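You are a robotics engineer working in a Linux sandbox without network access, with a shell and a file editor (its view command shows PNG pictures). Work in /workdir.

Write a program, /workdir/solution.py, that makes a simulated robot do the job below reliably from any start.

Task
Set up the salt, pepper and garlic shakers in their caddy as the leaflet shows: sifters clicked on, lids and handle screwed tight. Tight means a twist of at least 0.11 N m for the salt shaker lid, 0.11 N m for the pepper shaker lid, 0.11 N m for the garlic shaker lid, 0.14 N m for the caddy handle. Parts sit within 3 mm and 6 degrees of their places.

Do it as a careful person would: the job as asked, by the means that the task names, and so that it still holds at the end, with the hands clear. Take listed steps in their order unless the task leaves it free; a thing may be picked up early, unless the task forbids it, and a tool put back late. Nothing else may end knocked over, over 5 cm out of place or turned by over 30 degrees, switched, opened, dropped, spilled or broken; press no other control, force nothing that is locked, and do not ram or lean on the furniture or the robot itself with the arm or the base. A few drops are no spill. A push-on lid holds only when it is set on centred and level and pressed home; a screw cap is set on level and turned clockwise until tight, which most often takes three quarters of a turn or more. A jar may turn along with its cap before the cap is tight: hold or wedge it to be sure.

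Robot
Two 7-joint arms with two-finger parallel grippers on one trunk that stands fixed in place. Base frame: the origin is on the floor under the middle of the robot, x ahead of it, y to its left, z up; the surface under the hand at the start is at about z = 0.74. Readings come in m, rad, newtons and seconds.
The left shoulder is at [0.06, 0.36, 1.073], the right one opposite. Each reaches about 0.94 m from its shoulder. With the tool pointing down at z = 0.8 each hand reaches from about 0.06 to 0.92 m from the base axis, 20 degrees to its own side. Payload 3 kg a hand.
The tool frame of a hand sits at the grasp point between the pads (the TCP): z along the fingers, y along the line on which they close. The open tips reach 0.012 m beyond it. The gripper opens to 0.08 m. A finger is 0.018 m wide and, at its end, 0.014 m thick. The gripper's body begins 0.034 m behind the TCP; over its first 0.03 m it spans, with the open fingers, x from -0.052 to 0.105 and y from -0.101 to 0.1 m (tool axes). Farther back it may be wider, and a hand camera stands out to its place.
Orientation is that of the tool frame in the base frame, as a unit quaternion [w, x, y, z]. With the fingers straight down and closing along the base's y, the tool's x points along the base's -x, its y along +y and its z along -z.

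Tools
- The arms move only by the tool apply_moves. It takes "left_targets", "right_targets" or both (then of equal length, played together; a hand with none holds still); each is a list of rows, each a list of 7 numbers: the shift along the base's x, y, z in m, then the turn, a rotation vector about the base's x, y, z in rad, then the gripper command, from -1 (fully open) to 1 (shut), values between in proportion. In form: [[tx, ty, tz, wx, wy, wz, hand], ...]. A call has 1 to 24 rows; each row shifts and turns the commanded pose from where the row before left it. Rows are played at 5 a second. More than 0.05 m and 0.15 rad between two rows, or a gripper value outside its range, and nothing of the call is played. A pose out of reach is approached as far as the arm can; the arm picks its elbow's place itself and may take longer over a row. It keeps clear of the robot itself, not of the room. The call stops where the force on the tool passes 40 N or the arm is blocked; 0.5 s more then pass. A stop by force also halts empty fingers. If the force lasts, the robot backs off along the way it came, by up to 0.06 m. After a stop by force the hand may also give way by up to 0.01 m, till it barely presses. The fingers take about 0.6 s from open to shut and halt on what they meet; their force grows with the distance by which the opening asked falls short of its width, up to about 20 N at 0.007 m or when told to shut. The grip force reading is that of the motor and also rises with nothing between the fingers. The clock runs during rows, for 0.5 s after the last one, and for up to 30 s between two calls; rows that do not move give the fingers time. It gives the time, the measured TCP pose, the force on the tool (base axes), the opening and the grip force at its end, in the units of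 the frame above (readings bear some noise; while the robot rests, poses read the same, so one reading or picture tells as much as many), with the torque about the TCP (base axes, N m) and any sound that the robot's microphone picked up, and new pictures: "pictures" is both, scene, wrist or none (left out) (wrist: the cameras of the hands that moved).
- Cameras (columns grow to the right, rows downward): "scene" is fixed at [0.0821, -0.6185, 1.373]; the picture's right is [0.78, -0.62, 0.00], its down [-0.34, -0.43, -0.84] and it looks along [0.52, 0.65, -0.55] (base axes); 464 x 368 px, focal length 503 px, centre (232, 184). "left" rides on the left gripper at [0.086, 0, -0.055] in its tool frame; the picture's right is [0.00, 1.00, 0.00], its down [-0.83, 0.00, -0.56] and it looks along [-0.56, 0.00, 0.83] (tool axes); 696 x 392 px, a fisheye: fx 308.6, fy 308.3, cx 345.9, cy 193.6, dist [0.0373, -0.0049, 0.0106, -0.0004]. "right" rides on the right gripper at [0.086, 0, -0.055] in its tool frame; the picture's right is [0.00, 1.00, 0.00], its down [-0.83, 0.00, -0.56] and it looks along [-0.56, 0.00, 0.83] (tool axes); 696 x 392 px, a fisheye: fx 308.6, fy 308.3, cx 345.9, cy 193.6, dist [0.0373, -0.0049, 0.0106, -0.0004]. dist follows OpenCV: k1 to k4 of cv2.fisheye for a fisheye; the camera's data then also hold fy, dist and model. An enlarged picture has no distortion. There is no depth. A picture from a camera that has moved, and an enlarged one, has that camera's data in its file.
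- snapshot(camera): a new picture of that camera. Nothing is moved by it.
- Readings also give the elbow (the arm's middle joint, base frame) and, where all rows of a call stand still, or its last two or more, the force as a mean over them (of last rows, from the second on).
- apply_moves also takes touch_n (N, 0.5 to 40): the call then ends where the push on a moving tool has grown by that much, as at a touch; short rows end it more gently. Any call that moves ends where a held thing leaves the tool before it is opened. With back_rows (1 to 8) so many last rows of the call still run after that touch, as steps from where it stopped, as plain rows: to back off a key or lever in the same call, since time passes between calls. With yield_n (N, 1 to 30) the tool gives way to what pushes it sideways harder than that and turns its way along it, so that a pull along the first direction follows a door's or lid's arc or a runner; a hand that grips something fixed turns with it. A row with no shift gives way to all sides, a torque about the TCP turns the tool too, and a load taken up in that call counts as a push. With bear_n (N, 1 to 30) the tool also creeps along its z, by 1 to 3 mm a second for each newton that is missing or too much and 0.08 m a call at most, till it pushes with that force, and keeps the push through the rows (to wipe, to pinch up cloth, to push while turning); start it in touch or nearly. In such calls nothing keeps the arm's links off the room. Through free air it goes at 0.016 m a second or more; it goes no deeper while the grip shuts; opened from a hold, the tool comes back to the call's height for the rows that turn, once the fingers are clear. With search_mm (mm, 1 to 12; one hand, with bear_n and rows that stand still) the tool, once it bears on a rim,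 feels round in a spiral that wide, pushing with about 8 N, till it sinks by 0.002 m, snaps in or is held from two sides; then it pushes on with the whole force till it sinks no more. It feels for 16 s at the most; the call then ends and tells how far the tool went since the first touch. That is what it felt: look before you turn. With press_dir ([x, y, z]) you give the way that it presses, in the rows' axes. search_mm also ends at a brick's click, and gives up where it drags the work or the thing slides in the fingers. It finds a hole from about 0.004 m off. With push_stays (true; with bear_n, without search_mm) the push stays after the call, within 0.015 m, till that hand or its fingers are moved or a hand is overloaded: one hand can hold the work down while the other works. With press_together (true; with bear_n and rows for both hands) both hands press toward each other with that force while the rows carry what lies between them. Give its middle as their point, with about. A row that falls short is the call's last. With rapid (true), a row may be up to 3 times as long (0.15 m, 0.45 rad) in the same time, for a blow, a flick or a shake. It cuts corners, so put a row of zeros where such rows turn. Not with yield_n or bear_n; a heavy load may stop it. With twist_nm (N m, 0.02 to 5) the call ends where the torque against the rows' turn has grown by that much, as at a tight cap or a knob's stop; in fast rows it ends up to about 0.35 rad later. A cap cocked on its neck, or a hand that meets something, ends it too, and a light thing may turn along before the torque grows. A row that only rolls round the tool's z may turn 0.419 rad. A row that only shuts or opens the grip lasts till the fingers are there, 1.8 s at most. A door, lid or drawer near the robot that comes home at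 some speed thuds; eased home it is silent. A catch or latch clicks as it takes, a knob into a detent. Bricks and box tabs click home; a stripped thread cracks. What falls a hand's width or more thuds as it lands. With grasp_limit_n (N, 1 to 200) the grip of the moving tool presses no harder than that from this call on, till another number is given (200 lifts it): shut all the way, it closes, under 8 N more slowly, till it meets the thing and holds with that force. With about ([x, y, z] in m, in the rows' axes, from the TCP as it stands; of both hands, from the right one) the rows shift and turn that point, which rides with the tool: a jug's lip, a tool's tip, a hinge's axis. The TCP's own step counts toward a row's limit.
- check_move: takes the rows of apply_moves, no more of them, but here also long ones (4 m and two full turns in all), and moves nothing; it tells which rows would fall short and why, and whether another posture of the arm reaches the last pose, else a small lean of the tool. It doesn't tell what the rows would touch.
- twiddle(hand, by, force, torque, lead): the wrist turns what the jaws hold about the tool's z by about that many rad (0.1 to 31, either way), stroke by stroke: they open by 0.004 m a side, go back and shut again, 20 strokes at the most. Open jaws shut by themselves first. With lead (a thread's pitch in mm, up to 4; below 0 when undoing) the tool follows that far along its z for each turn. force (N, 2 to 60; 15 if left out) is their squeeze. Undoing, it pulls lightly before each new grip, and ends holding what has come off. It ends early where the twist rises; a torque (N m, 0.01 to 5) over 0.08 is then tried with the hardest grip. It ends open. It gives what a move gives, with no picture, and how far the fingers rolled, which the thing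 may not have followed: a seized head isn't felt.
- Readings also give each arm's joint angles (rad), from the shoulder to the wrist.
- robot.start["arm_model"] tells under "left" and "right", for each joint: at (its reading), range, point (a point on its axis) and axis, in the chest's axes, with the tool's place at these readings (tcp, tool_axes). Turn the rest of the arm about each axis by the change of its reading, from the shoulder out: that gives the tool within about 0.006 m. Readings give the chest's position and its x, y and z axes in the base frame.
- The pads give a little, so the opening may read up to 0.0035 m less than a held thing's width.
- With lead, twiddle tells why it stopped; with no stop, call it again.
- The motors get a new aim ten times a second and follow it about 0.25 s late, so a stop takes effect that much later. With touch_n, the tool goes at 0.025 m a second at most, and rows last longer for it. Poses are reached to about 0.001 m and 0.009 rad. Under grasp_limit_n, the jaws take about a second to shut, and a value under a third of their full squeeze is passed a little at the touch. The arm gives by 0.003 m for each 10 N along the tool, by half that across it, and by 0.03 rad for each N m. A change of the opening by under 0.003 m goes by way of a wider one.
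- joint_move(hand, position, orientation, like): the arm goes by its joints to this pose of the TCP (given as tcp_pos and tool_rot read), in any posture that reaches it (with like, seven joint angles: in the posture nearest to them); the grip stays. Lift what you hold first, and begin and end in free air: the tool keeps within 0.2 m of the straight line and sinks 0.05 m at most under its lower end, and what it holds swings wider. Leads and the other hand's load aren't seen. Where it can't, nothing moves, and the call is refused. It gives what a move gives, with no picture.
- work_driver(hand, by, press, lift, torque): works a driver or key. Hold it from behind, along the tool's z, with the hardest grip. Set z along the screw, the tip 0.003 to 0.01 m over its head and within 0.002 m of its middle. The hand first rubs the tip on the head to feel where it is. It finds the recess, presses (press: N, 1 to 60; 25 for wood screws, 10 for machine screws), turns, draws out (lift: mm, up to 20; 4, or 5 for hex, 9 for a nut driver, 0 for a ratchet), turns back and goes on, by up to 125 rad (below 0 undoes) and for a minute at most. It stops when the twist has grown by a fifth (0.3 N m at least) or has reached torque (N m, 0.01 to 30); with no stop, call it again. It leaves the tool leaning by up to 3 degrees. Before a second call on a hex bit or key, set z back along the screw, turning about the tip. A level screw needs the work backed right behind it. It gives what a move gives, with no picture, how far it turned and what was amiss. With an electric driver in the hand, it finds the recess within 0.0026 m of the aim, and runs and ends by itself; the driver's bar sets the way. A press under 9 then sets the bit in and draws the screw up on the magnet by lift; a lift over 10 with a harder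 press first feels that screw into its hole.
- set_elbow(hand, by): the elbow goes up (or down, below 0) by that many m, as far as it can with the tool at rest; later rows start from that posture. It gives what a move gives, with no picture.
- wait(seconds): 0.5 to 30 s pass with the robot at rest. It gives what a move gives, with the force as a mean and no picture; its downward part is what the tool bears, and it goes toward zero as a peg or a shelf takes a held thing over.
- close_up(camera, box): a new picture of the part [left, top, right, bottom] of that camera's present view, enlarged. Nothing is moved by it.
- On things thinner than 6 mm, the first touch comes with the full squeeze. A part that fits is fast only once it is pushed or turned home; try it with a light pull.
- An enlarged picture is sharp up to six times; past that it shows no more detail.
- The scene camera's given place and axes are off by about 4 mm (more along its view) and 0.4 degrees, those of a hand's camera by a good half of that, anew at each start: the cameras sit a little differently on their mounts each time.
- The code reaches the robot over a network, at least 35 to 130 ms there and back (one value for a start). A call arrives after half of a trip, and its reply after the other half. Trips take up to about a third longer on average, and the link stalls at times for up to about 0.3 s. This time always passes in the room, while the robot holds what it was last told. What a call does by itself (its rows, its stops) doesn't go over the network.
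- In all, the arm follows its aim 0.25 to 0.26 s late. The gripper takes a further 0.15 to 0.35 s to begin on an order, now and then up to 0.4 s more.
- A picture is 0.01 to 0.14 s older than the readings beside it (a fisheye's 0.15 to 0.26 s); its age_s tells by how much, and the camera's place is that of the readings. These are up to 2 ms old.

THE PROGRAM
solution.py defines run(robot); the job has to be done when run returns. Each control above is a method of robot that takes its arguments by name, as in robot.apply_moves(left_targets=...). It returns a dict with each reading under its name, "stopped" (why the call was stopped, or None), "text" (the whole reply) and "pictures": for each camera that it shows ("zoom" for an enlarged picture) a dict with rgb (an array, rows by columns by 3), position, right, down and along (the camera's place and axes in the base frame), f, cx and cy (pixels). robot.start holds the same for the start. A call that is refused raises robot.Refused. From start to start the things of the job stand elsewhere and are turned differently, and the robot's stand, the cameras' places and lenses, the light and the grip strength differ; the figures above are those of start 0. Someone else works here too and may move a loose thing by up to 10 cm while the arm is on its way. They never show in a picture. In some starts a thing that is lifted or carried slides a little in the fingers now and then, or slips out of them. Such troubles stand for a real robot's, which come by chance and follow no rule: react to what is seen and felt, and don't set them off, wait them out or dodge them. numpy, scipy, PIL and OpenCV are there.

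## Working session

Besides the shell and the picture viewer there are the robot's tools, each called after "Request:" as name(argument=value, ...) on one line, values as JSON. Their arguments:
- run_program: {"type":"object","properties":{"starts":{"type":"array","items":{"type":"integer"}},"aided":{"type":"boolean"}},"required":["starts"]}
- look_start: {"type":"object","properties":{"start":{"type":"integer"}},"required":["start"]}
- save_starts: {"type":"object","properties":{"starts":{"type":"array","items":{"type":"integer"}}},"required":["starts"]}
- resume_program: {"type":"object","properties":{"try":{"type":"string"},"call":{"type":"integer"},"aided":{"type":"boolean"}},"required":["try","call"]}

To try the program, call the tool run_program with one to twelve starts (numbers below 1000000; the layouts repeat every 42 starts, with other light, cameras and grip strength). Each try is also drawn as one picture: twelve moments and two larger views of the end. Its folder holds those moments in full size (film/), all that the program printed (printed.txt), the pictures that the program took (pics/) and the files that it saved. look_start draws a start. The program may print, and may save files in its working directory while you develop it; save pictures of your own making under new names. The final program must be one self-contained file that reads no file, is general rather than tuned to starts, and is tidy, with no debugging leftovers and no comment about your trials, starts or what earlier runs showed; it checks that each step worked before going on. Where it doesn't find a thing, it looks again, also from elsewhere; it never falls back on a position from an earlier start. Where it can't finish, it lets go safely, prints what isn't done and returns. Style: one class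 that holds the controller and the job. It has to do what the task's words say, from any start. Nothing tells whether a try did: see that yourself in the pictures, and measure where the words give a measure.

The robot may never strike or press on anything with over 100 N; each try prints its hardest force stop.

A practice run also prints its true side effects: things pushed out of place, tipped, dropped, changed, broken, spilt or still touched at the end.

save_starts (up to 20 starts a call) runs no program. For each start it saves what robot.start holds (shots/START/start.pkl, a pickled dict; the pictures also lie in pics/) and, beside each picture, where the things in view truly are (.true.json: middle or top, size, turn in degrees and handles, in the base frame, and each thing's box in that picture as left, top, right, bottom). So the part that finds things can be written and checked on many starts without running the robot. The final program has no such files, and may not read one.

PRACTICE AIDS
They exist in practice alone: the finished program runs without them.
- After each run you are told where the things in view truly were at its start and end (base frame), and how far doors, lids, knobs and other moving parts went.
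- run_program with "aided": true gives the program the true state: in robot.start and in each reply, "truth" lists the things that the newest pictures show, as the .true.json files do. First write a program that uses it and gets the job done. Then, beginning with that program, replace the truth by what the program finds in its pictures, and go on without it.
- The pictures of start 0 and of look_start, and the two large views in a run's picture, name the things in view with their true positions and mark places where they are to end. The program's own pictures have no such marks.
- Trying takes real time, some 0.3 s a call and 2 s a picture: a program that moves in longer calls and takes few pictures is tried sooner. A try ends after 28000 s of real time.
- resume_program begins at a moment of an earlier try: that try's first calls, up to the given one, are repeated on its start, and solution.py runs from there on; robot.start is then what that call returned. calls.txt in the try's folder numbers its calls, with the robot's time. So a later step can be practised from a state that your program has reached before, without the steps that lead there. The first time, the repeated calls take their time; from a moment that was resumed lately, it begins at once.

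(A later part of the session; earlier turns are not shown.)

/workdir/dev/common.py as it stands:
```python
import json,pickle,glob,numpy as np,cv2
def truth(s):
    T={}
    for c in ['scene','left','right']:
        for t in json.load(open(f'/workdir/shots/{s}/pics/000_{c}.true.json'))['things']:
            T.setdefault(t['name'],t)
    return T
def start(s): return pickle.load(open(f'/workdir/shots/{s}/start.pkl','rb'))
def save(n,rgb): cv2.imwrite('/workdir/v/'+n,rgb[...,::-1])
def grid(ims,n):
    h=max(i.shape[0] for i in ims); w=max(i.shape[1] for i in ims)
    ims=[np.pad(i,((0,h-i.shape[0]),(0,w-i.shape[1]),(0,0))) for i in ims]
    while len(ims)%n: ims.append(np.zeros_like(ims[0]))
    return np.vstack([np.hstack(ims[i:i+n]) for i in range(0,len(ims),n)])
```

```bash
cd /workdir/runs/006_start0; cut -c1-900 printed.txt; ls . pics | tr '\n' ' '; cd ../../dev;  python3 -c "
from common import *
L=pickle.load(open('../runs/006_start0/log.pkl','rb'))
Z=[l[2]['rgb'] for l in L if 'dist' not in l[2]]
save('a.png',grid(Z[:4],2)); save('b.png',grid(Z[4:10],2)); save('c.png',grid(Z[10:],2))
"
```

```text
dict_keys(['stopped', 'text', 'time_s', 'left_tcp_pos', 'left_tool_rot', 'left_force', 'left_ft_torque', 'left_opening', 'left_grip_force', 'left_joint angles', 'left_elbow', 'right_tcp_pos', 'right_tool_rot', 'right_force', 'right_ft_torque', 'right_opening', 'right_grip_force', 'right_joint angles', 'right_elbow', 'chest position', 'chest axes', 'truth', 'pictures', 'arm_model'])
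[{'name': 'iron caddy', 'centre': [0.63, -0.025, 0.762], 'size': [0.212, 0.138, 0.044], 'yaw': -90.0, 'tilt': 0, 'foot_top_z': [0.74, 0.784]}, {'name': 'salt shaker', 'centre': [0.767, 0.056, 0.786], 'size': [0.046, 0.046, 0.092], 'yaw': -171.0, 'tilt': 0, 'foot_top_z': [0.74, 0.832]}, {'name': 'pepper shaker', 'centre': [0.678, 0.327, 0.763], 'size': [0.046, 0.046, 0.092], 'yaw': 14.0, 'tilt': 90, 'foot_top_z': [0.74, 0.786]}, {'name': 'garlic shaker', 'centre': [0.453, 0.151, 0.763], 'size': [0.046, 0.046, 0.092], 'yaw': 89.0, 'tilt': 90, 'foot_top_z': [0.74, 0.786]}, {'name': 'salt sifter',
time_s: 1.4
left_tcp_pos: [0.6194, 0.2009, 1.0136]
left_tool_rot: [0.0, 0.0, 1.0, 0.0]
left_force: [0.3, 0.7, -0.2]
left_ft_torque: [0.03, 0.02, -0.02]
left_opening: 0.0798
left_grip_force: 0.0
left_joint angles: [0.192, 0.157, 0.087, 2.021, -0.016, 0.963, 0.29]
left_elbow: [0.1857, 0.3269, 1.372]
right_tcp_pos: [0.4493, -0.4502, 1.0503]
right_tool_rot: [0.001, -0.001, 1.0, 0.001]
right_force: [0.3, -0.2, -0.2]
right_ft_torque: [-0.01, 0.07, -0.01]
right_opening: 0.0801
right_grip_force: 0.1
right_joint angles: [-0.141, -0.433, -0.084, 2.571, -0.038, 1.0, -0.197]
right_elbow: [0.0029, -0.3595, 1.3945]
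right joints allow a turn about the tool's z of: [3.142, -4.189]
chest position: [0.0003, -0.0, 1.0731]
chest axes: [[1.0, 0.0, -0.0002], [0.0, 1.0, 0.0], [0.0002, 0.0, 1.0]]
{'stopped': None, 'time_s': 1.4, 'left_tcp_pos': [0.6194, 0.2009, 1.0136], 'left_tool_rot': [0.0, 0.0, 1.0, 0.0], 'left_force': [0.3, 0.7, -0.2], 'left_ft_torque': [0.03, 0.02, -0.02], 'left_opening': 0.0798, 'left_grip_force': 0.0, 'left_joint angles': [0.192, 0.157, 0.087, 2.021, -0.016, 0.963, 0.29], 'left_elbow': [0.1857, 0.3269, 1.372], 'right_tcp_pos': [0.4493, -0.4502, 1.0503], 'right_tool_rot': [0.001, -0.001, 1.0, 0.001], 'right_force': [0.3, -0.2, -0.2], 'right_ft_torque': [-0.01, 0.07, -0.01], 'right_opening': 0.0801, 'right_grip_force': 0.1, 'right_joint angles': [-0.141, -0.433, -0.084, 2.571, -0.038, 1.0, -0.197], 'right_elbow': [0.0029, -0.3595, 1.3945], "right joints allow a turn about the tool's z of": [3.142, -4.189], 'chest position': [0.0003, -0.0, 1.0731], 'chest axes': [[1.0, 0.0, -0.0002], [0.0, 1.0, 0.0], [0.0002, 0.0, 1.0]], 'pictures': {}}
[ 0.67018407 -0.025       0.9181494 ] [-0.00568407  0.0262      0.0117506 ] [ 0.00323462 -0.07602199 -0.00309069] [0.407, 1.196, 0.187, 0.504, 0.075, 1.909, 0.522] 3.8
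  again [-0.00568407  0.0261      0.0113506 ] [-0.00191227 -0.06970714  0.00058944]
{'position': array([0.6168, 0.0011, 1.0195]), 'right': array([-6.e-04,  1.e+00, -6.e-04]), 'down': array([9.976e-01, 6.000e-04, 6.990e-02]), 'along': array([ 6.990e-02, -5.000e-04, -9.976e-01]), 'f': 644.0, 'cx': 336.8, 'cy': 344.4, 'age_s': 0.186} (696, 696, 3)
[ 0.5753   -0.025     0.913675] [-0.0011   -0.0003   -0.000275] [0.00599998 0.         0.00199999] [0.487, 0.473, 0.173, 1.841, -0.11, 0.84, 0.716] 6.6
  again [-0.0002    0.       -0.000675] [-0.00599998  0.          0.00199999]
{'position': array([ 0.4887, -0.0246,  0.9675]), 'right': array([-0.0019,  1.    , -0.0055]), 'down': array([0.8266, 0.0047, 0.5628]), 'along': array([ 0.5628, -0.0035, -0.8266]), 'f': 644.0, 'cx': 336.8, 'cy': 344.4, 'age_s': 0.185} (696, 696, 3)
[0.61017903 0.02598254 0.913675  ] [-0.00027903  0.00021746  0.001025  ] [ 0.00217155 -0.00390833 -0.00539853] [0.225, 0.49, 0.351, 1.841, -0.223, 0.845, -0.518] 10.0
  again [-0.00017903  0.00061746  0.000125  ] [-0.00608198  0.00173738  0.00624212]
{'position': array([0.5778, 0.1066, 0.9675]), 'right': array([ 0.93  ,  0.3673, -0.0023]), 'down': array([ 0.3042, -0.7667,  0.5654]), 'along': array([ 0.2059, -0.5266, -0.8248]), 'f': 644.0, 'cx': 336.8, 'cy': 344.4, 'age_s': 0.183} (696, 696, 3)
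[ 0.61017903 -0.07598254  0.913675  ] [ 0.00072097 -0.00021746  0.000225  ] [-0.00503757  0.00382201 -0.00181045] [0.707, 0.639, -0.047, 1.555, 0.045, 0.949, 1.843] 15.2
  again [ 1.20969170e-04 -1.74619976e-05 -4.75000000e-04] [-0.00052129 -0.00277944 -0.00181045]
{'position': array([ 0.5779, -0.1551,  0.9677]), 'right': array([-9.306e-01,  3.660e-01, -1.000e-04]), 'down': array([0.3023, 0.7688, 0.5635]), 'along': array([ 0.2064,  0.5244, -0.8261]), 'f': 644.0, 'cx': 336.8, 'cy': 344.4, 'age_s': 0.177} (696, 696, 3)
salt [0.80717534 0.056      0.91214675] [-0.09497534 -0.0622      0.05705325] [0.412, 1.145, 0.124, 0.496, 0.115, 1.744, 1.066]
salt [0.71904826 0.056      0.88886389] [ 7.51742267e-04 -6.00000000e-04  3.61112269e-05] [0.312, 0.677, 0.152, 1.62, -0.279, 0.682, 0.63]
pepper [0.71817534 0.327      0.88914675] [-0.00067534  0.001       0.00105325] [-0.021, 1.031, 0.12, 0.894, -0.061, 1.819, 0.079]
pepper [0.63004826 0.327      0.86586389] [ 5.17422674e-05 -4.00000000e-04  1.23611123e-03] [-0.054, 0.337, 0.101, 2.288, -0.131, 0.319, 0.154]
garlic [0.49317534 0.151      0.88914675] [ 7.24655432e-04 -5.00000000e-04  5.32464911e-05] [0.059, 0.405, 0.328, 2.016, 0.099, 1.302, 0.351]
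garlic [0.40504826 0.151      0.86586389] [ 5.17422674e-05 -7.00000000e-04 -1.63888773e-04] [-0.169, -0.016, 0.668, 2.801, -0.463, 0.197, 0.944]
sifter [ 0.57018407 -0.235       0.9081494 ] [ 0.00041593 -0.0006     -0.0002494 ] [0.079, 0.489, 0.133, 1.791, 0.061, 1.45, 0.19]
sifter [ 0.44625719 -0.235       0.88978439] [-0.00085719  0.0008      0.00091561] [0.012, -0.105, 0.305, 2.826, -0.15, 0.23, 0.461]
lid [ 0.77018407 -0.25        0.9181494 ] [-0.03718407  0.0028      0.0731506 ] [0.105, 1.101, 0.117, 0.501, -0.016, 2.046, 0.183]
lid [ 0.64625719 -0.25        0.89978439] [ 0.00064281  0.0007     -0.00018439] [0.099, 0.323, 0.086, 2.189, -0.152, 0.436, 0.309]
handle [ 0.60919861 -0.336       1.01615382] [-0.00099861  0.0008     -0.00085382] [-0.014, 0.443, 0.061, 1.562, 0.0, 1.737, 0.051]
handle [ 0.44946612 -0.336       0.98270488] [-4.66117155e-04 -1.00000000e-04 -4.88282608e-06] [0.0, -0.436, 0.072, 2.829, 0.028, 0.555, 0.042]
{'stopped': None, 'text': 'right hand would fall short: row 1 (row 1: the arm is stretched; short by 0.151 m and 0.0 rad; no clear posture reaches the last pose from here)', 'right hand would fall short': 'row 1 (row 1: the arm is stretched; short by 0.151 m and 0.0 rad; no clear posture reaches the last pose from here)', 'truth': [{'name': 'iron caddy', 'centre': [0.63, -0.025, 0.762], 'size': [0.212, 0.138, 0.044], 'yaw': -90.0, 'tilt': 0, 'foot_top_z': [0.74, 0.784]}, {'name': 'salt shaker', 'centre': [0.767, 0.056, 0.786], 'size': [0.046, 0.046, 0.092], 'yaw': -171.0, 'tilt': 0, 'foot_top_z': [0.74, 0.832]}, {'name': 'pepper shaker', 'centre': [0.678, 0.327, 0.763], 'size': [0.046, 0.046, 0.092], 'yaw': 14.0, 'tilt': 90, 'foot_top_z': [0.74, 0.786]}, {'name': 'garlic shaker', 'centre': [0.453, 0.151, 0.763], 'size': [0.046, 0.046, 0.092],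 'yaw': 89.0, 'tilt': 90, 'foot_top_z': [0.74,
real 117.26844787597656
.: calls.txt film film.png log.pkl pics printed.txt solution.py  pics: 000_left.json 000_left.png 000_right.json 000_right.png 000_scene.json 000_scene.png 004_left.json 004_left.png 005_zoom.json 005_zoom.png 009_left.json 009_left.png 010_zoom.json 010_zoom.png 013_left.json 013_left.png 014_zoom.json 014_zoom.png 018_left.json 018_left.png 019_zoom.json 019_zoom.png 023_zoom.json 023_zoom.png 028_zoom.json 028_zoom.png 033_zoom.json 033_zoom.png 038_zoom.json 038_zoom.png 042_zoom.json 042_zoom.png 047_zoom.json 047_zoom.png 054_zoom.json 054_zoom.png 059_zoom.json 059_zoom.png 064_zoom.json 064_zoom.png 069_zoom.json 069_zoom.png 073_zoom.json 073_zoom.png 078_zoom.json 078_zoom.png 
```

View /workdir/v/a.png

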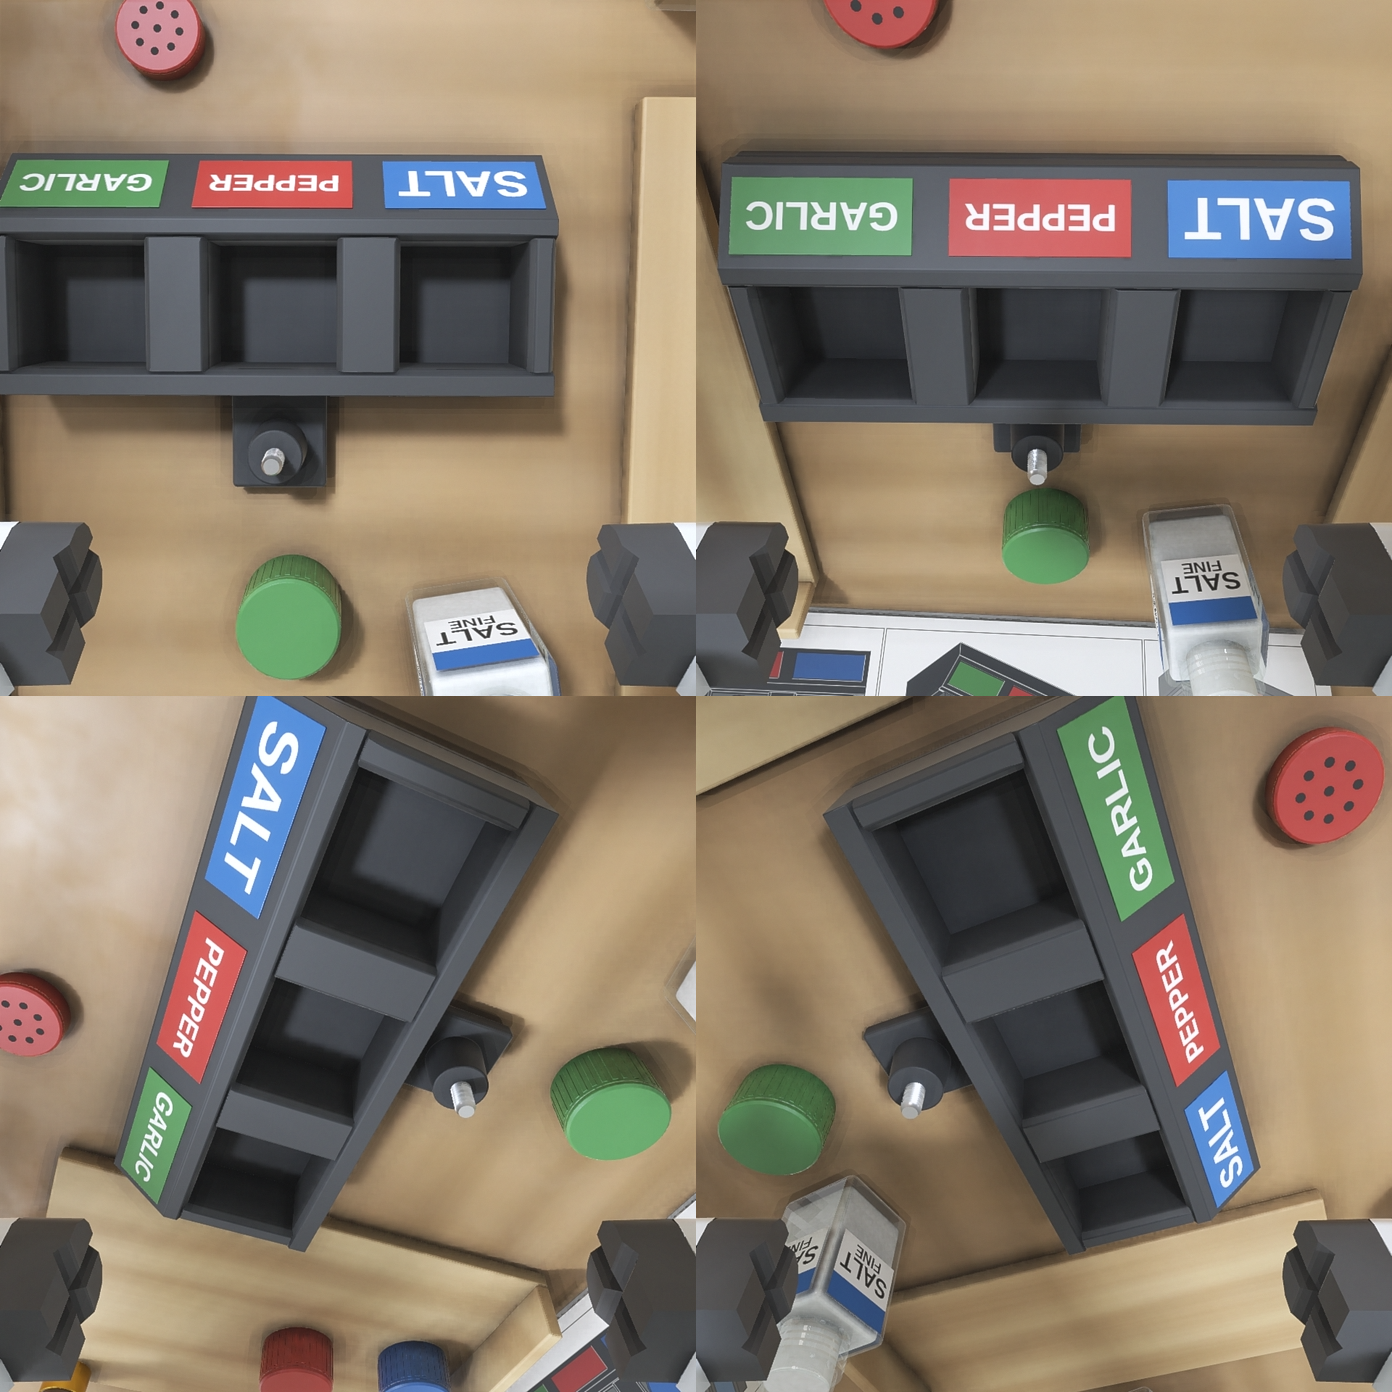

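View /workdir/v/b.png

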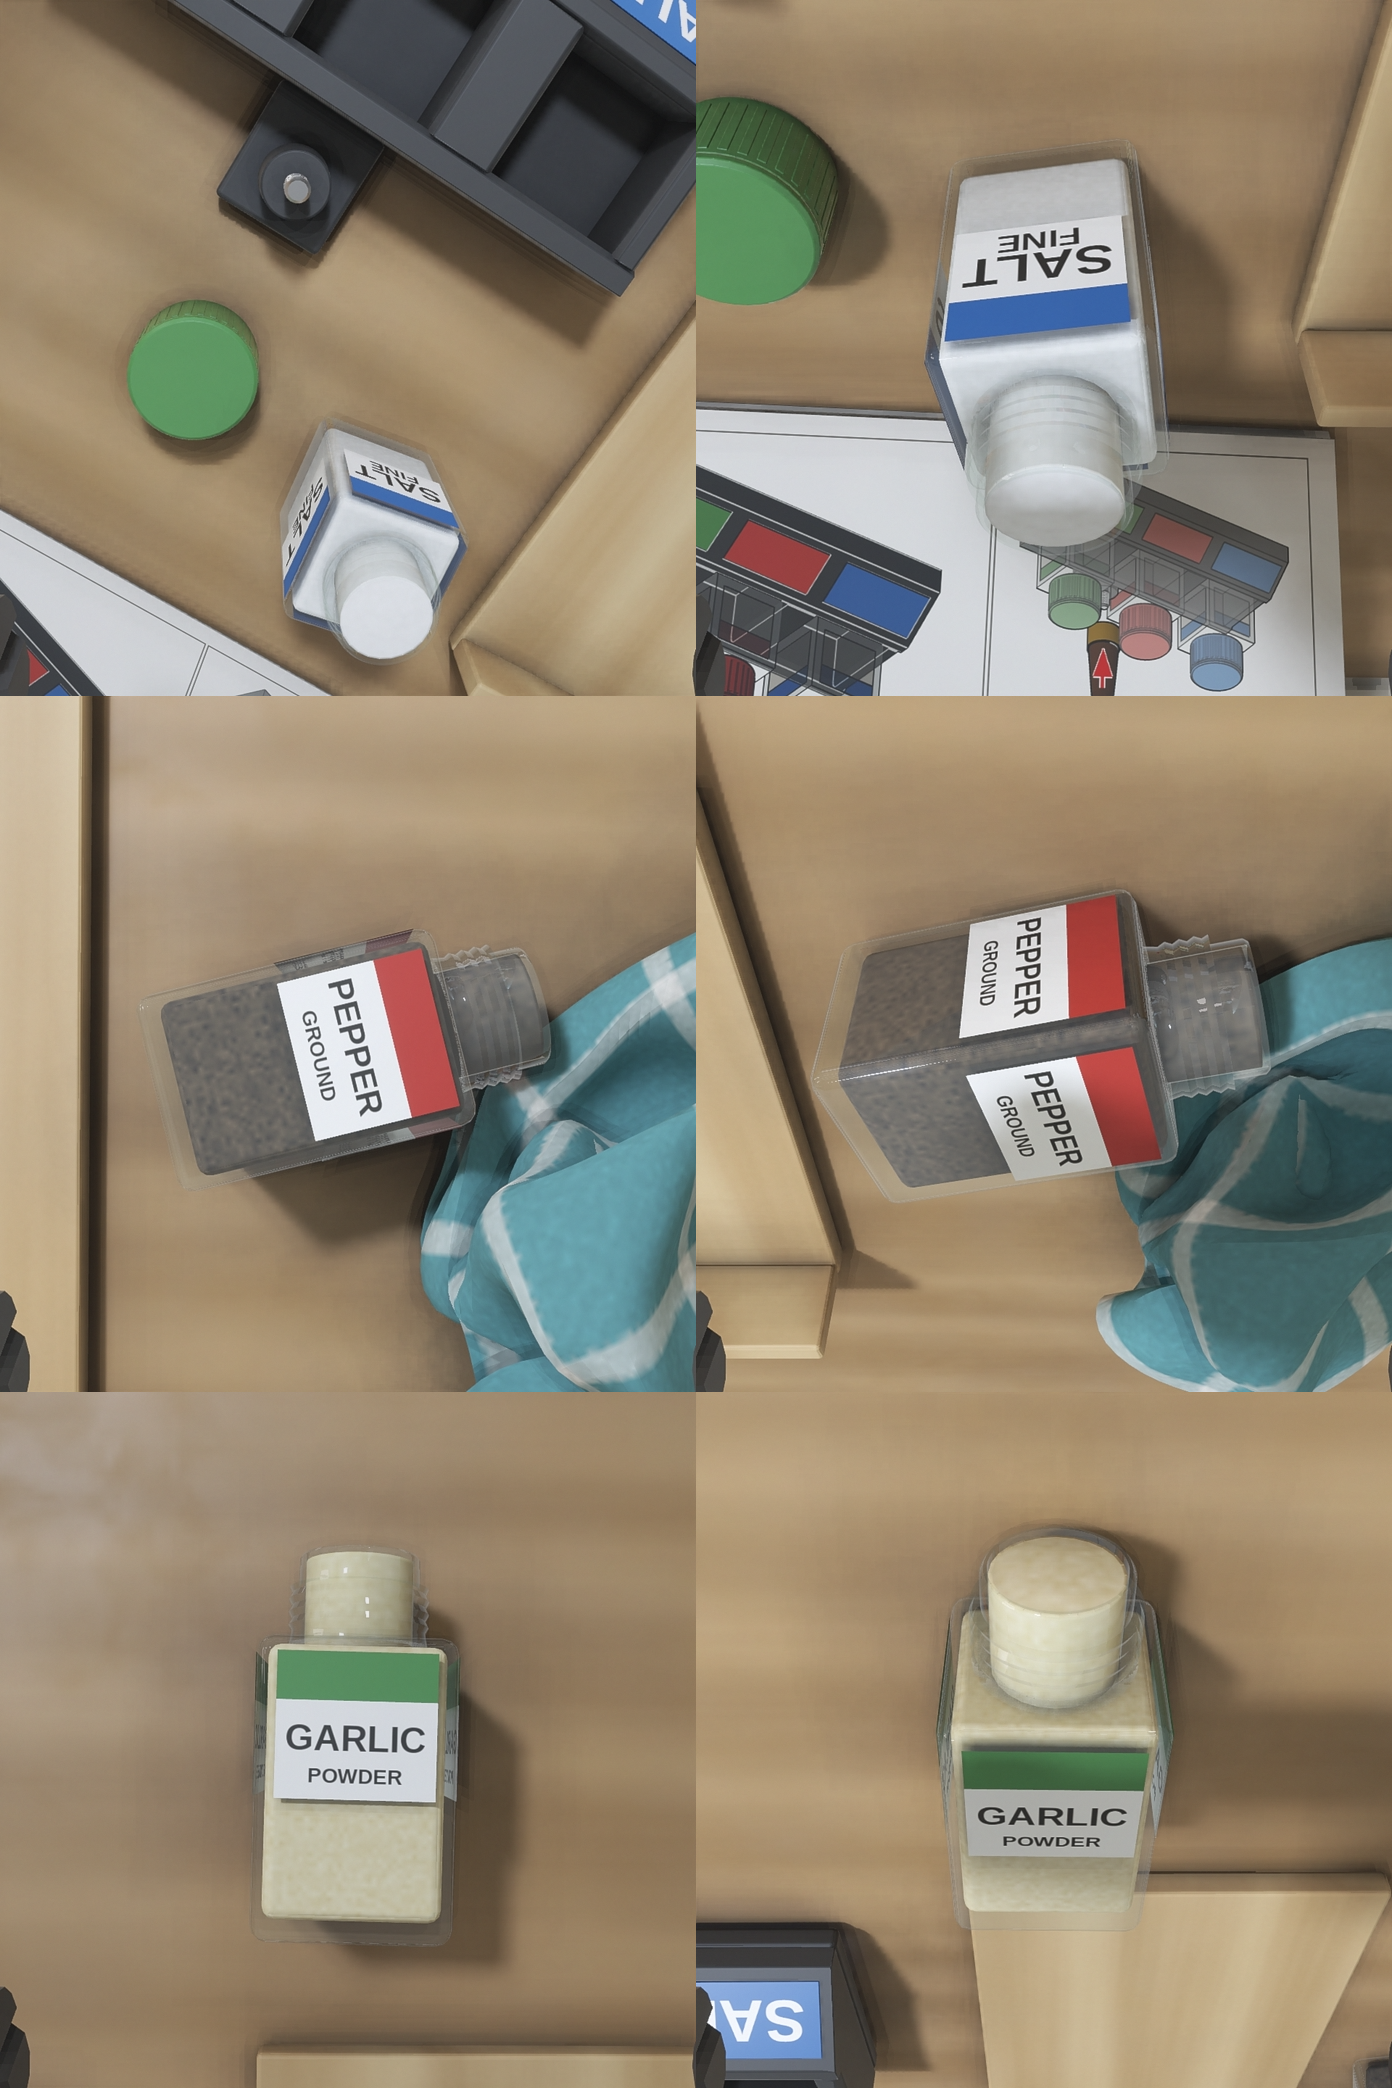

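View /workdir/v/c.png

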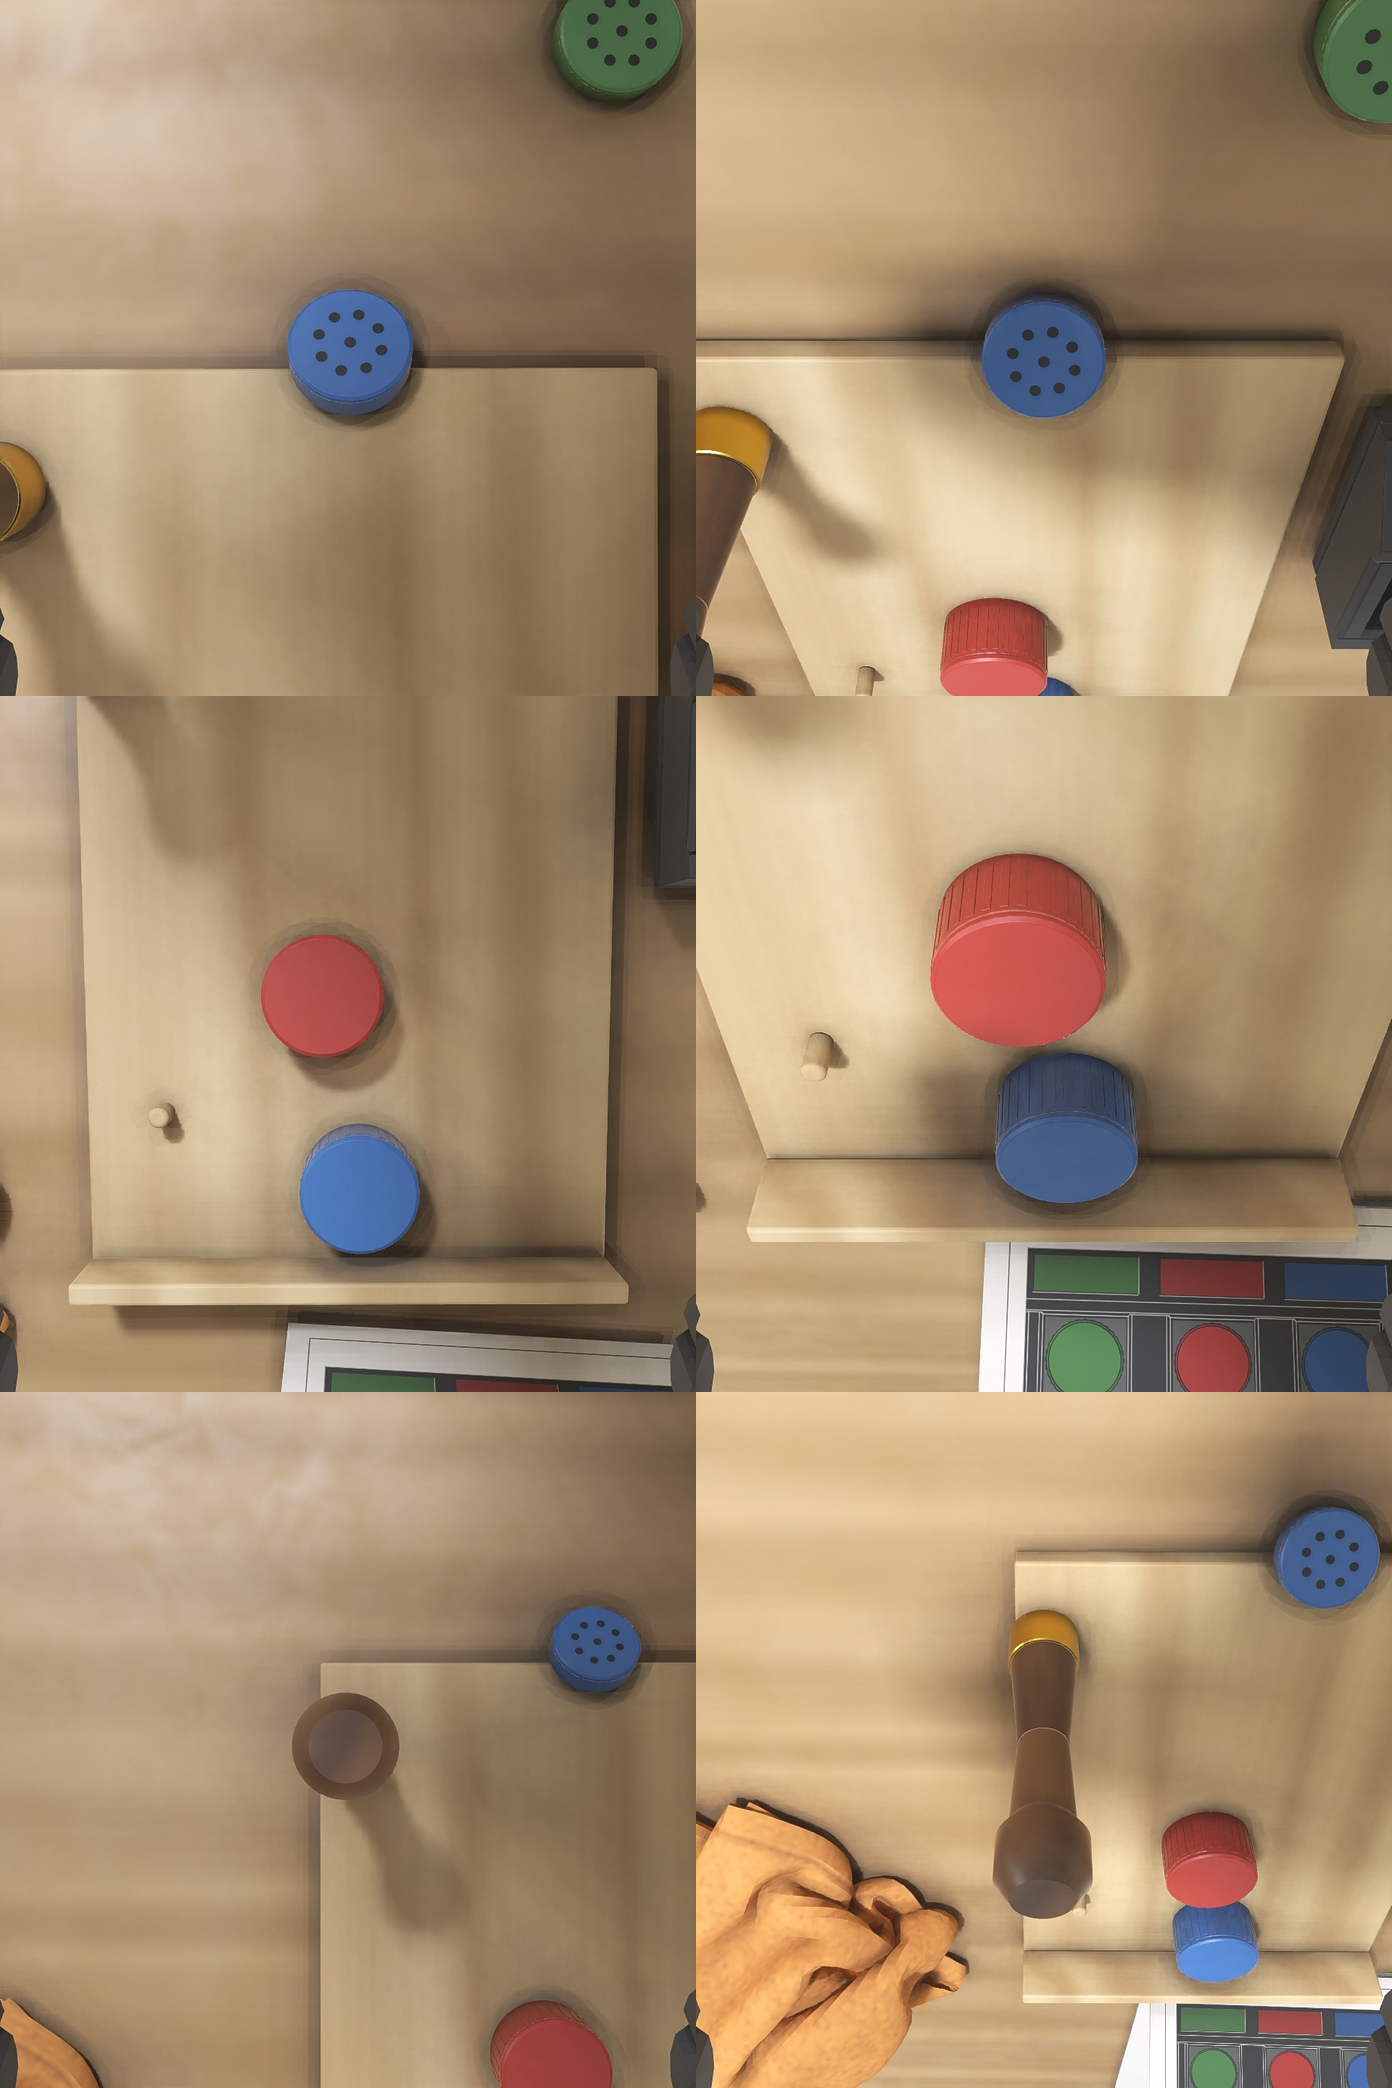

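```bash
cd /workdir
cd dev; python3 -c "
from common import *
from scipy.spatial.transform import Rotation as Rot
np.set_printoptions(precision=4,suppress=True,linewidth=200)
for s in list(range(0,44,3))+[84]:
    d=start(s)
    for h in ['left','right']:
        p=d['pictures'][h]; q=d[h+'_tool_rot']; R=Rot.from_quat([q[1],q[2],q[3],q[0]]).as_matrix()
        print(s,h[0],R.T@(p['position']-d[h+'_tcp_pos']),R.T@p['along'],R.T@p['right'],p['rgb'].shape[:2],p['f'],p.get('fy'),p['cx'],p['cy'],p.get('dist'))
ims=[]
for s in [2,3,5,8,10,14,19,23,28,30,35,41]:
    im=start(s)['pictures']['left' if s%2==0 else 'right']['rgb'].copy(); cv2.putText(im,str(s),(60,30),0,0.9,(255,255,0),2); ims.append(im)
save('a.png',cv2.resize(grid(ims,3),None,fx=0.8,fy=0.8,interpolation=cv2.INTER_AREA))
"
```

```text
0 l [ 0.0864  0.0004 -0.0541] [-0.5628  0.0011  0.8267] [ 0.0003  1.     -0.0011] (392, 696) 308.6 308.3 345.9 193.6 [ 0.0373 -0.0049  0.0106 -0.0004]
0 r [ 0.0862 -0.0003 -0.0543] [-0.5627  0.0011  0.8267] [ 0.0004  1.     -0.001 ] (392, 696) 308.6 308.3 345.9 193.6 [ 0.0373 -0.0049  0.0106 -0.0004]
3 l [ 0.0859  0.0008 -0.0544] [-0.5626  0.001   0.8267] [ 0.0004  1.     -0.0008] (392, 696) 308.6 308.3 345.9 193.6 [ 0.0373 -0.0049  0.0106 -0.0004]
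3 r [ 0.086   0.0001 -0.0544] [-0.563   0.0011  0.8264] [ 0.0002  1.     -0.0011] (392, 696) 308.6 308.3 345.9 193.6 [ 0.0373 -0.0049  0.0106 -0.0004]
6 l [ 0.0848  0.0005 -0.0542] [-0.5626 -0.0003  0.8268] [0.0012 1.     0.0012] (392, 696) 308.6 308.3 345.9 193.6 [ 0.0373 -0.0049  0.0106 -0.0004]
6 r [ 0.0853 -0.0001 -0.0545] [-0.5625 -0.0002  0.8268] [0.0014 1.     0.0013] (392, 696) 308.6 308.3 345.9 193.6 [ 0.0373 -0.0049  0.0106 -0.0004]
9 l [ 0.0856  0.0012 -0.0543] [-0.5604  0.0003  0.8283] [0.0015 1.     0.0006] (392, 696) 308.6 308.3 345.9 193.6 [ 0.0373 -0.0049  0.0106 -0.0004]
9 r [ 0.0857  0.0006 -0.0543] [-0.5605 -0.0004  0.8282] [0.0008 1.     0.0011] (392, 696) 308.6 308.3 345.9 193.6 [ 0.0373 -0.0049  0.0106 -0.0004]
12 l [ 0.085  -0.0008 -0.054 ] [-0.5603 -0.0005  0.8283] [-0.001   1.      0.0001] (392, 696) 308.6 308.3 345.9 193.6 [ 0.0373 -0.0049  0.0106 -0.0004]
12 r [ 0.0853 -0.0001 -0.0543] [-0.5604 -0.0006  0.8282] [-0.0012  1.      0.    ] (392, 696) 308.6 308.3 345.9 193.6 [ 0.0373 -0.0049  0.0106 -0.0004]
15 l [ 0.0853  0.001  -0.054 ] [-0.5618  0.      0.8272] [ 0.      1.     -0.0001] (392, 696) 308.6 308.3 345.9 193.6 [ 0.0373 -0.0049  0.0106 -0.0004]
15 r [ 0.0857  0.0004 -0.0542] [-0.5617  0.      0.8274] [-0.0001  1.     -0.0001] (392, 696) 308.6 308.3 345.9 193.6 [ 0.0373 -0.0049  0.0106 -0.0004]
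18 l [ 0.0863 -0.0005 -0.0541] [-0.5621  0.0011  0.8271] [ 0.0013  1.     -0.0005] (392, 696) 308.6 308.3 345.9 193.6 [ 0.0373 -0.0049  0.0106 -0.0004]
18 r [ 0.0858 -0.0001 -0.0544] [-0.5622  0.0001  0.827 ] [-0.0005  1.     -0.0004] (392, 696) 308.6 308.3 345.9 193.6 [ 0.0373 -0.0049  0.0106 -0.0004]
21 l [ 0.0846 -0.0003 -0.0541] [-0.5609  0.0026  0.8278] [ 0.003   1.     -0.0011] (392, 696) 308.6 308.3 345.9 193.6 [ 0.0373 -0.0049  0.0106 -0.0004]
21 r [ 0.0854  0.0002 -0.0544] [-0.5612  0.003   0.8276] [ 0.0031  1.     -0.0016] (392, 696) 308.6 308.3 345.9 193.6 [ 0.0373 -0.0049  0.0106 -0.0004]
24 l [ 0.0867  0.0009 -0.0543] [-0.5638 -0.0003  0.8259] [0.001  1.     0.0011] (392, 696) 308.6 308.3 345.9 193.6 [ 0.0373 -0.0049  0.0106 -0.0004]
24 r [ 0.086  -0.0001 -0.0545] [-0.5636  0.0012  0.826 ] [0.0031 1.     0.0007] (392, 696) 308.6 308.3 345.9 193.6 [ 0.0373 -0.0049  0.0106 -0.0004]
27 l [ 0.0853 -0.0011 -0.0544] [-0.5622  0.0011  0.827 ] [ 0.0014  1.     -0.0003] (392, 696) 308.6 308.3 345.9 193.6 [ 0.0373 -0.0049  0.0106 -0.0004]
27 r [ 0.085  -0.0001 -0.0538] [-0.5622  0.0011  0.827 ] [ 0.0014  1.     -0.0004] (392, 696) 308.6 308.3 345.9 193.6 [ 0.0373 -0.0049  0.0106 -0.0004]
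30 l [ 0.0867  0.0004 -0.0545] [-0.5624  0.0001  0.8268] [0.0009 1.     0.0005] (392, 696) 308.6 308.3 345.9 193.6 [ 0.0373 -0.0049  0.0106 -0.0004]
30 r [ 0.0858  0.     -0.0545] [-0.5624 -0.0001  0.8269] [0.001  1.     0.0008] (392, 696) 308.6 308.3 345.9 193.6 [ 0.0373 -0.0049  0.0106 -0.0004]
33 l [ 0.0865  0.0008 -0.0543] [-0.5628 -0.0031  0.8266] [-0.0025  1.      0.0021] (392, 696) 308.6 308.3 345.9 193.6 [ 0.0373 -0.0049  0.0106 -0.0004]
33 r [ 0.0858  0.     -0.0544] [-0.5626 -0.002   0.8267] [-0.0005  1.      0.002 ] (392, 696) 308.6 308.3 345.9 193.6 [ 0.0373 -0.0049  0.0106 -0.0004]
36 l [ 0.0864  0.0004 -0.0543] [-0.5615  0.0008  0.8275] [-0.0002  1.     -0.0012] (392, 696) 308.6 308.3 345.9 193.6 [ 0.0373 -0.0049  0.0106 -0.0004]
36 r [ 0.0859  0.     -0.054 ] [-0.5618  0.0009  0.8273] [-0.0002  1.     -0.0013] (392, 696) 308.6 308.3 345.9 193.6 [ 0.0373 -0.0049  0.0106 -0.0004]
39 l [ 0.0851  0.0007 -0.0543] [-0.5627  0.0006  0.8266] [ 0.001   1.     -0.0001] (392, 696) 308.6 308.3 345.9 193.6 [ 0.0373 -0.0049  0.0106 -0.0004]
39 r [ 0.0857  0.0002 -0.0542] [-0.5626  0.0009  0.8267] [ 0.0013  1.     -0.0002] (392, 696) 308.6 308.3 345.9 193.6 [ 0.0373 -0.0049  0.0106 -0.0004]
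42 l [ 0.086  -0.0006 -0.0542] [-0.563  -0.0002  0.8264] [0.0011 1.     0.0009] (392, 696) 308.6 308.3 345.9 193.6 [ 0.0373 -0.0049  0.0106 -0.0004]
42 r [ 0.0857 -0.0006 -0.0546] [-0.563  -0.0001  0.8264] [0.0009 1.     0.0007] (392, 696) 308.6 308.3 345.9 193.6 [ 0.0373 -0.0049  0.0106 -0.0004]
84 l [ 0.085   0.0007 -0.0541] [-0.5618  0.0004  0.8272] [0.0012 1.     0.0003] (392, 696) 308.6 308.3 345.9 193.6 [ 0.0373 -0.0049  0.0106 -0.0004]
84 r [ 0.0855  0.0003 -0.0545] [-0.5613  0.0001  0.8276] [0.0011 1.     0.0006] (392, 696) 308.6 308.3 345.9 193.6 [ 0.0373 -0.0049  0.0106 -0.0004]
```

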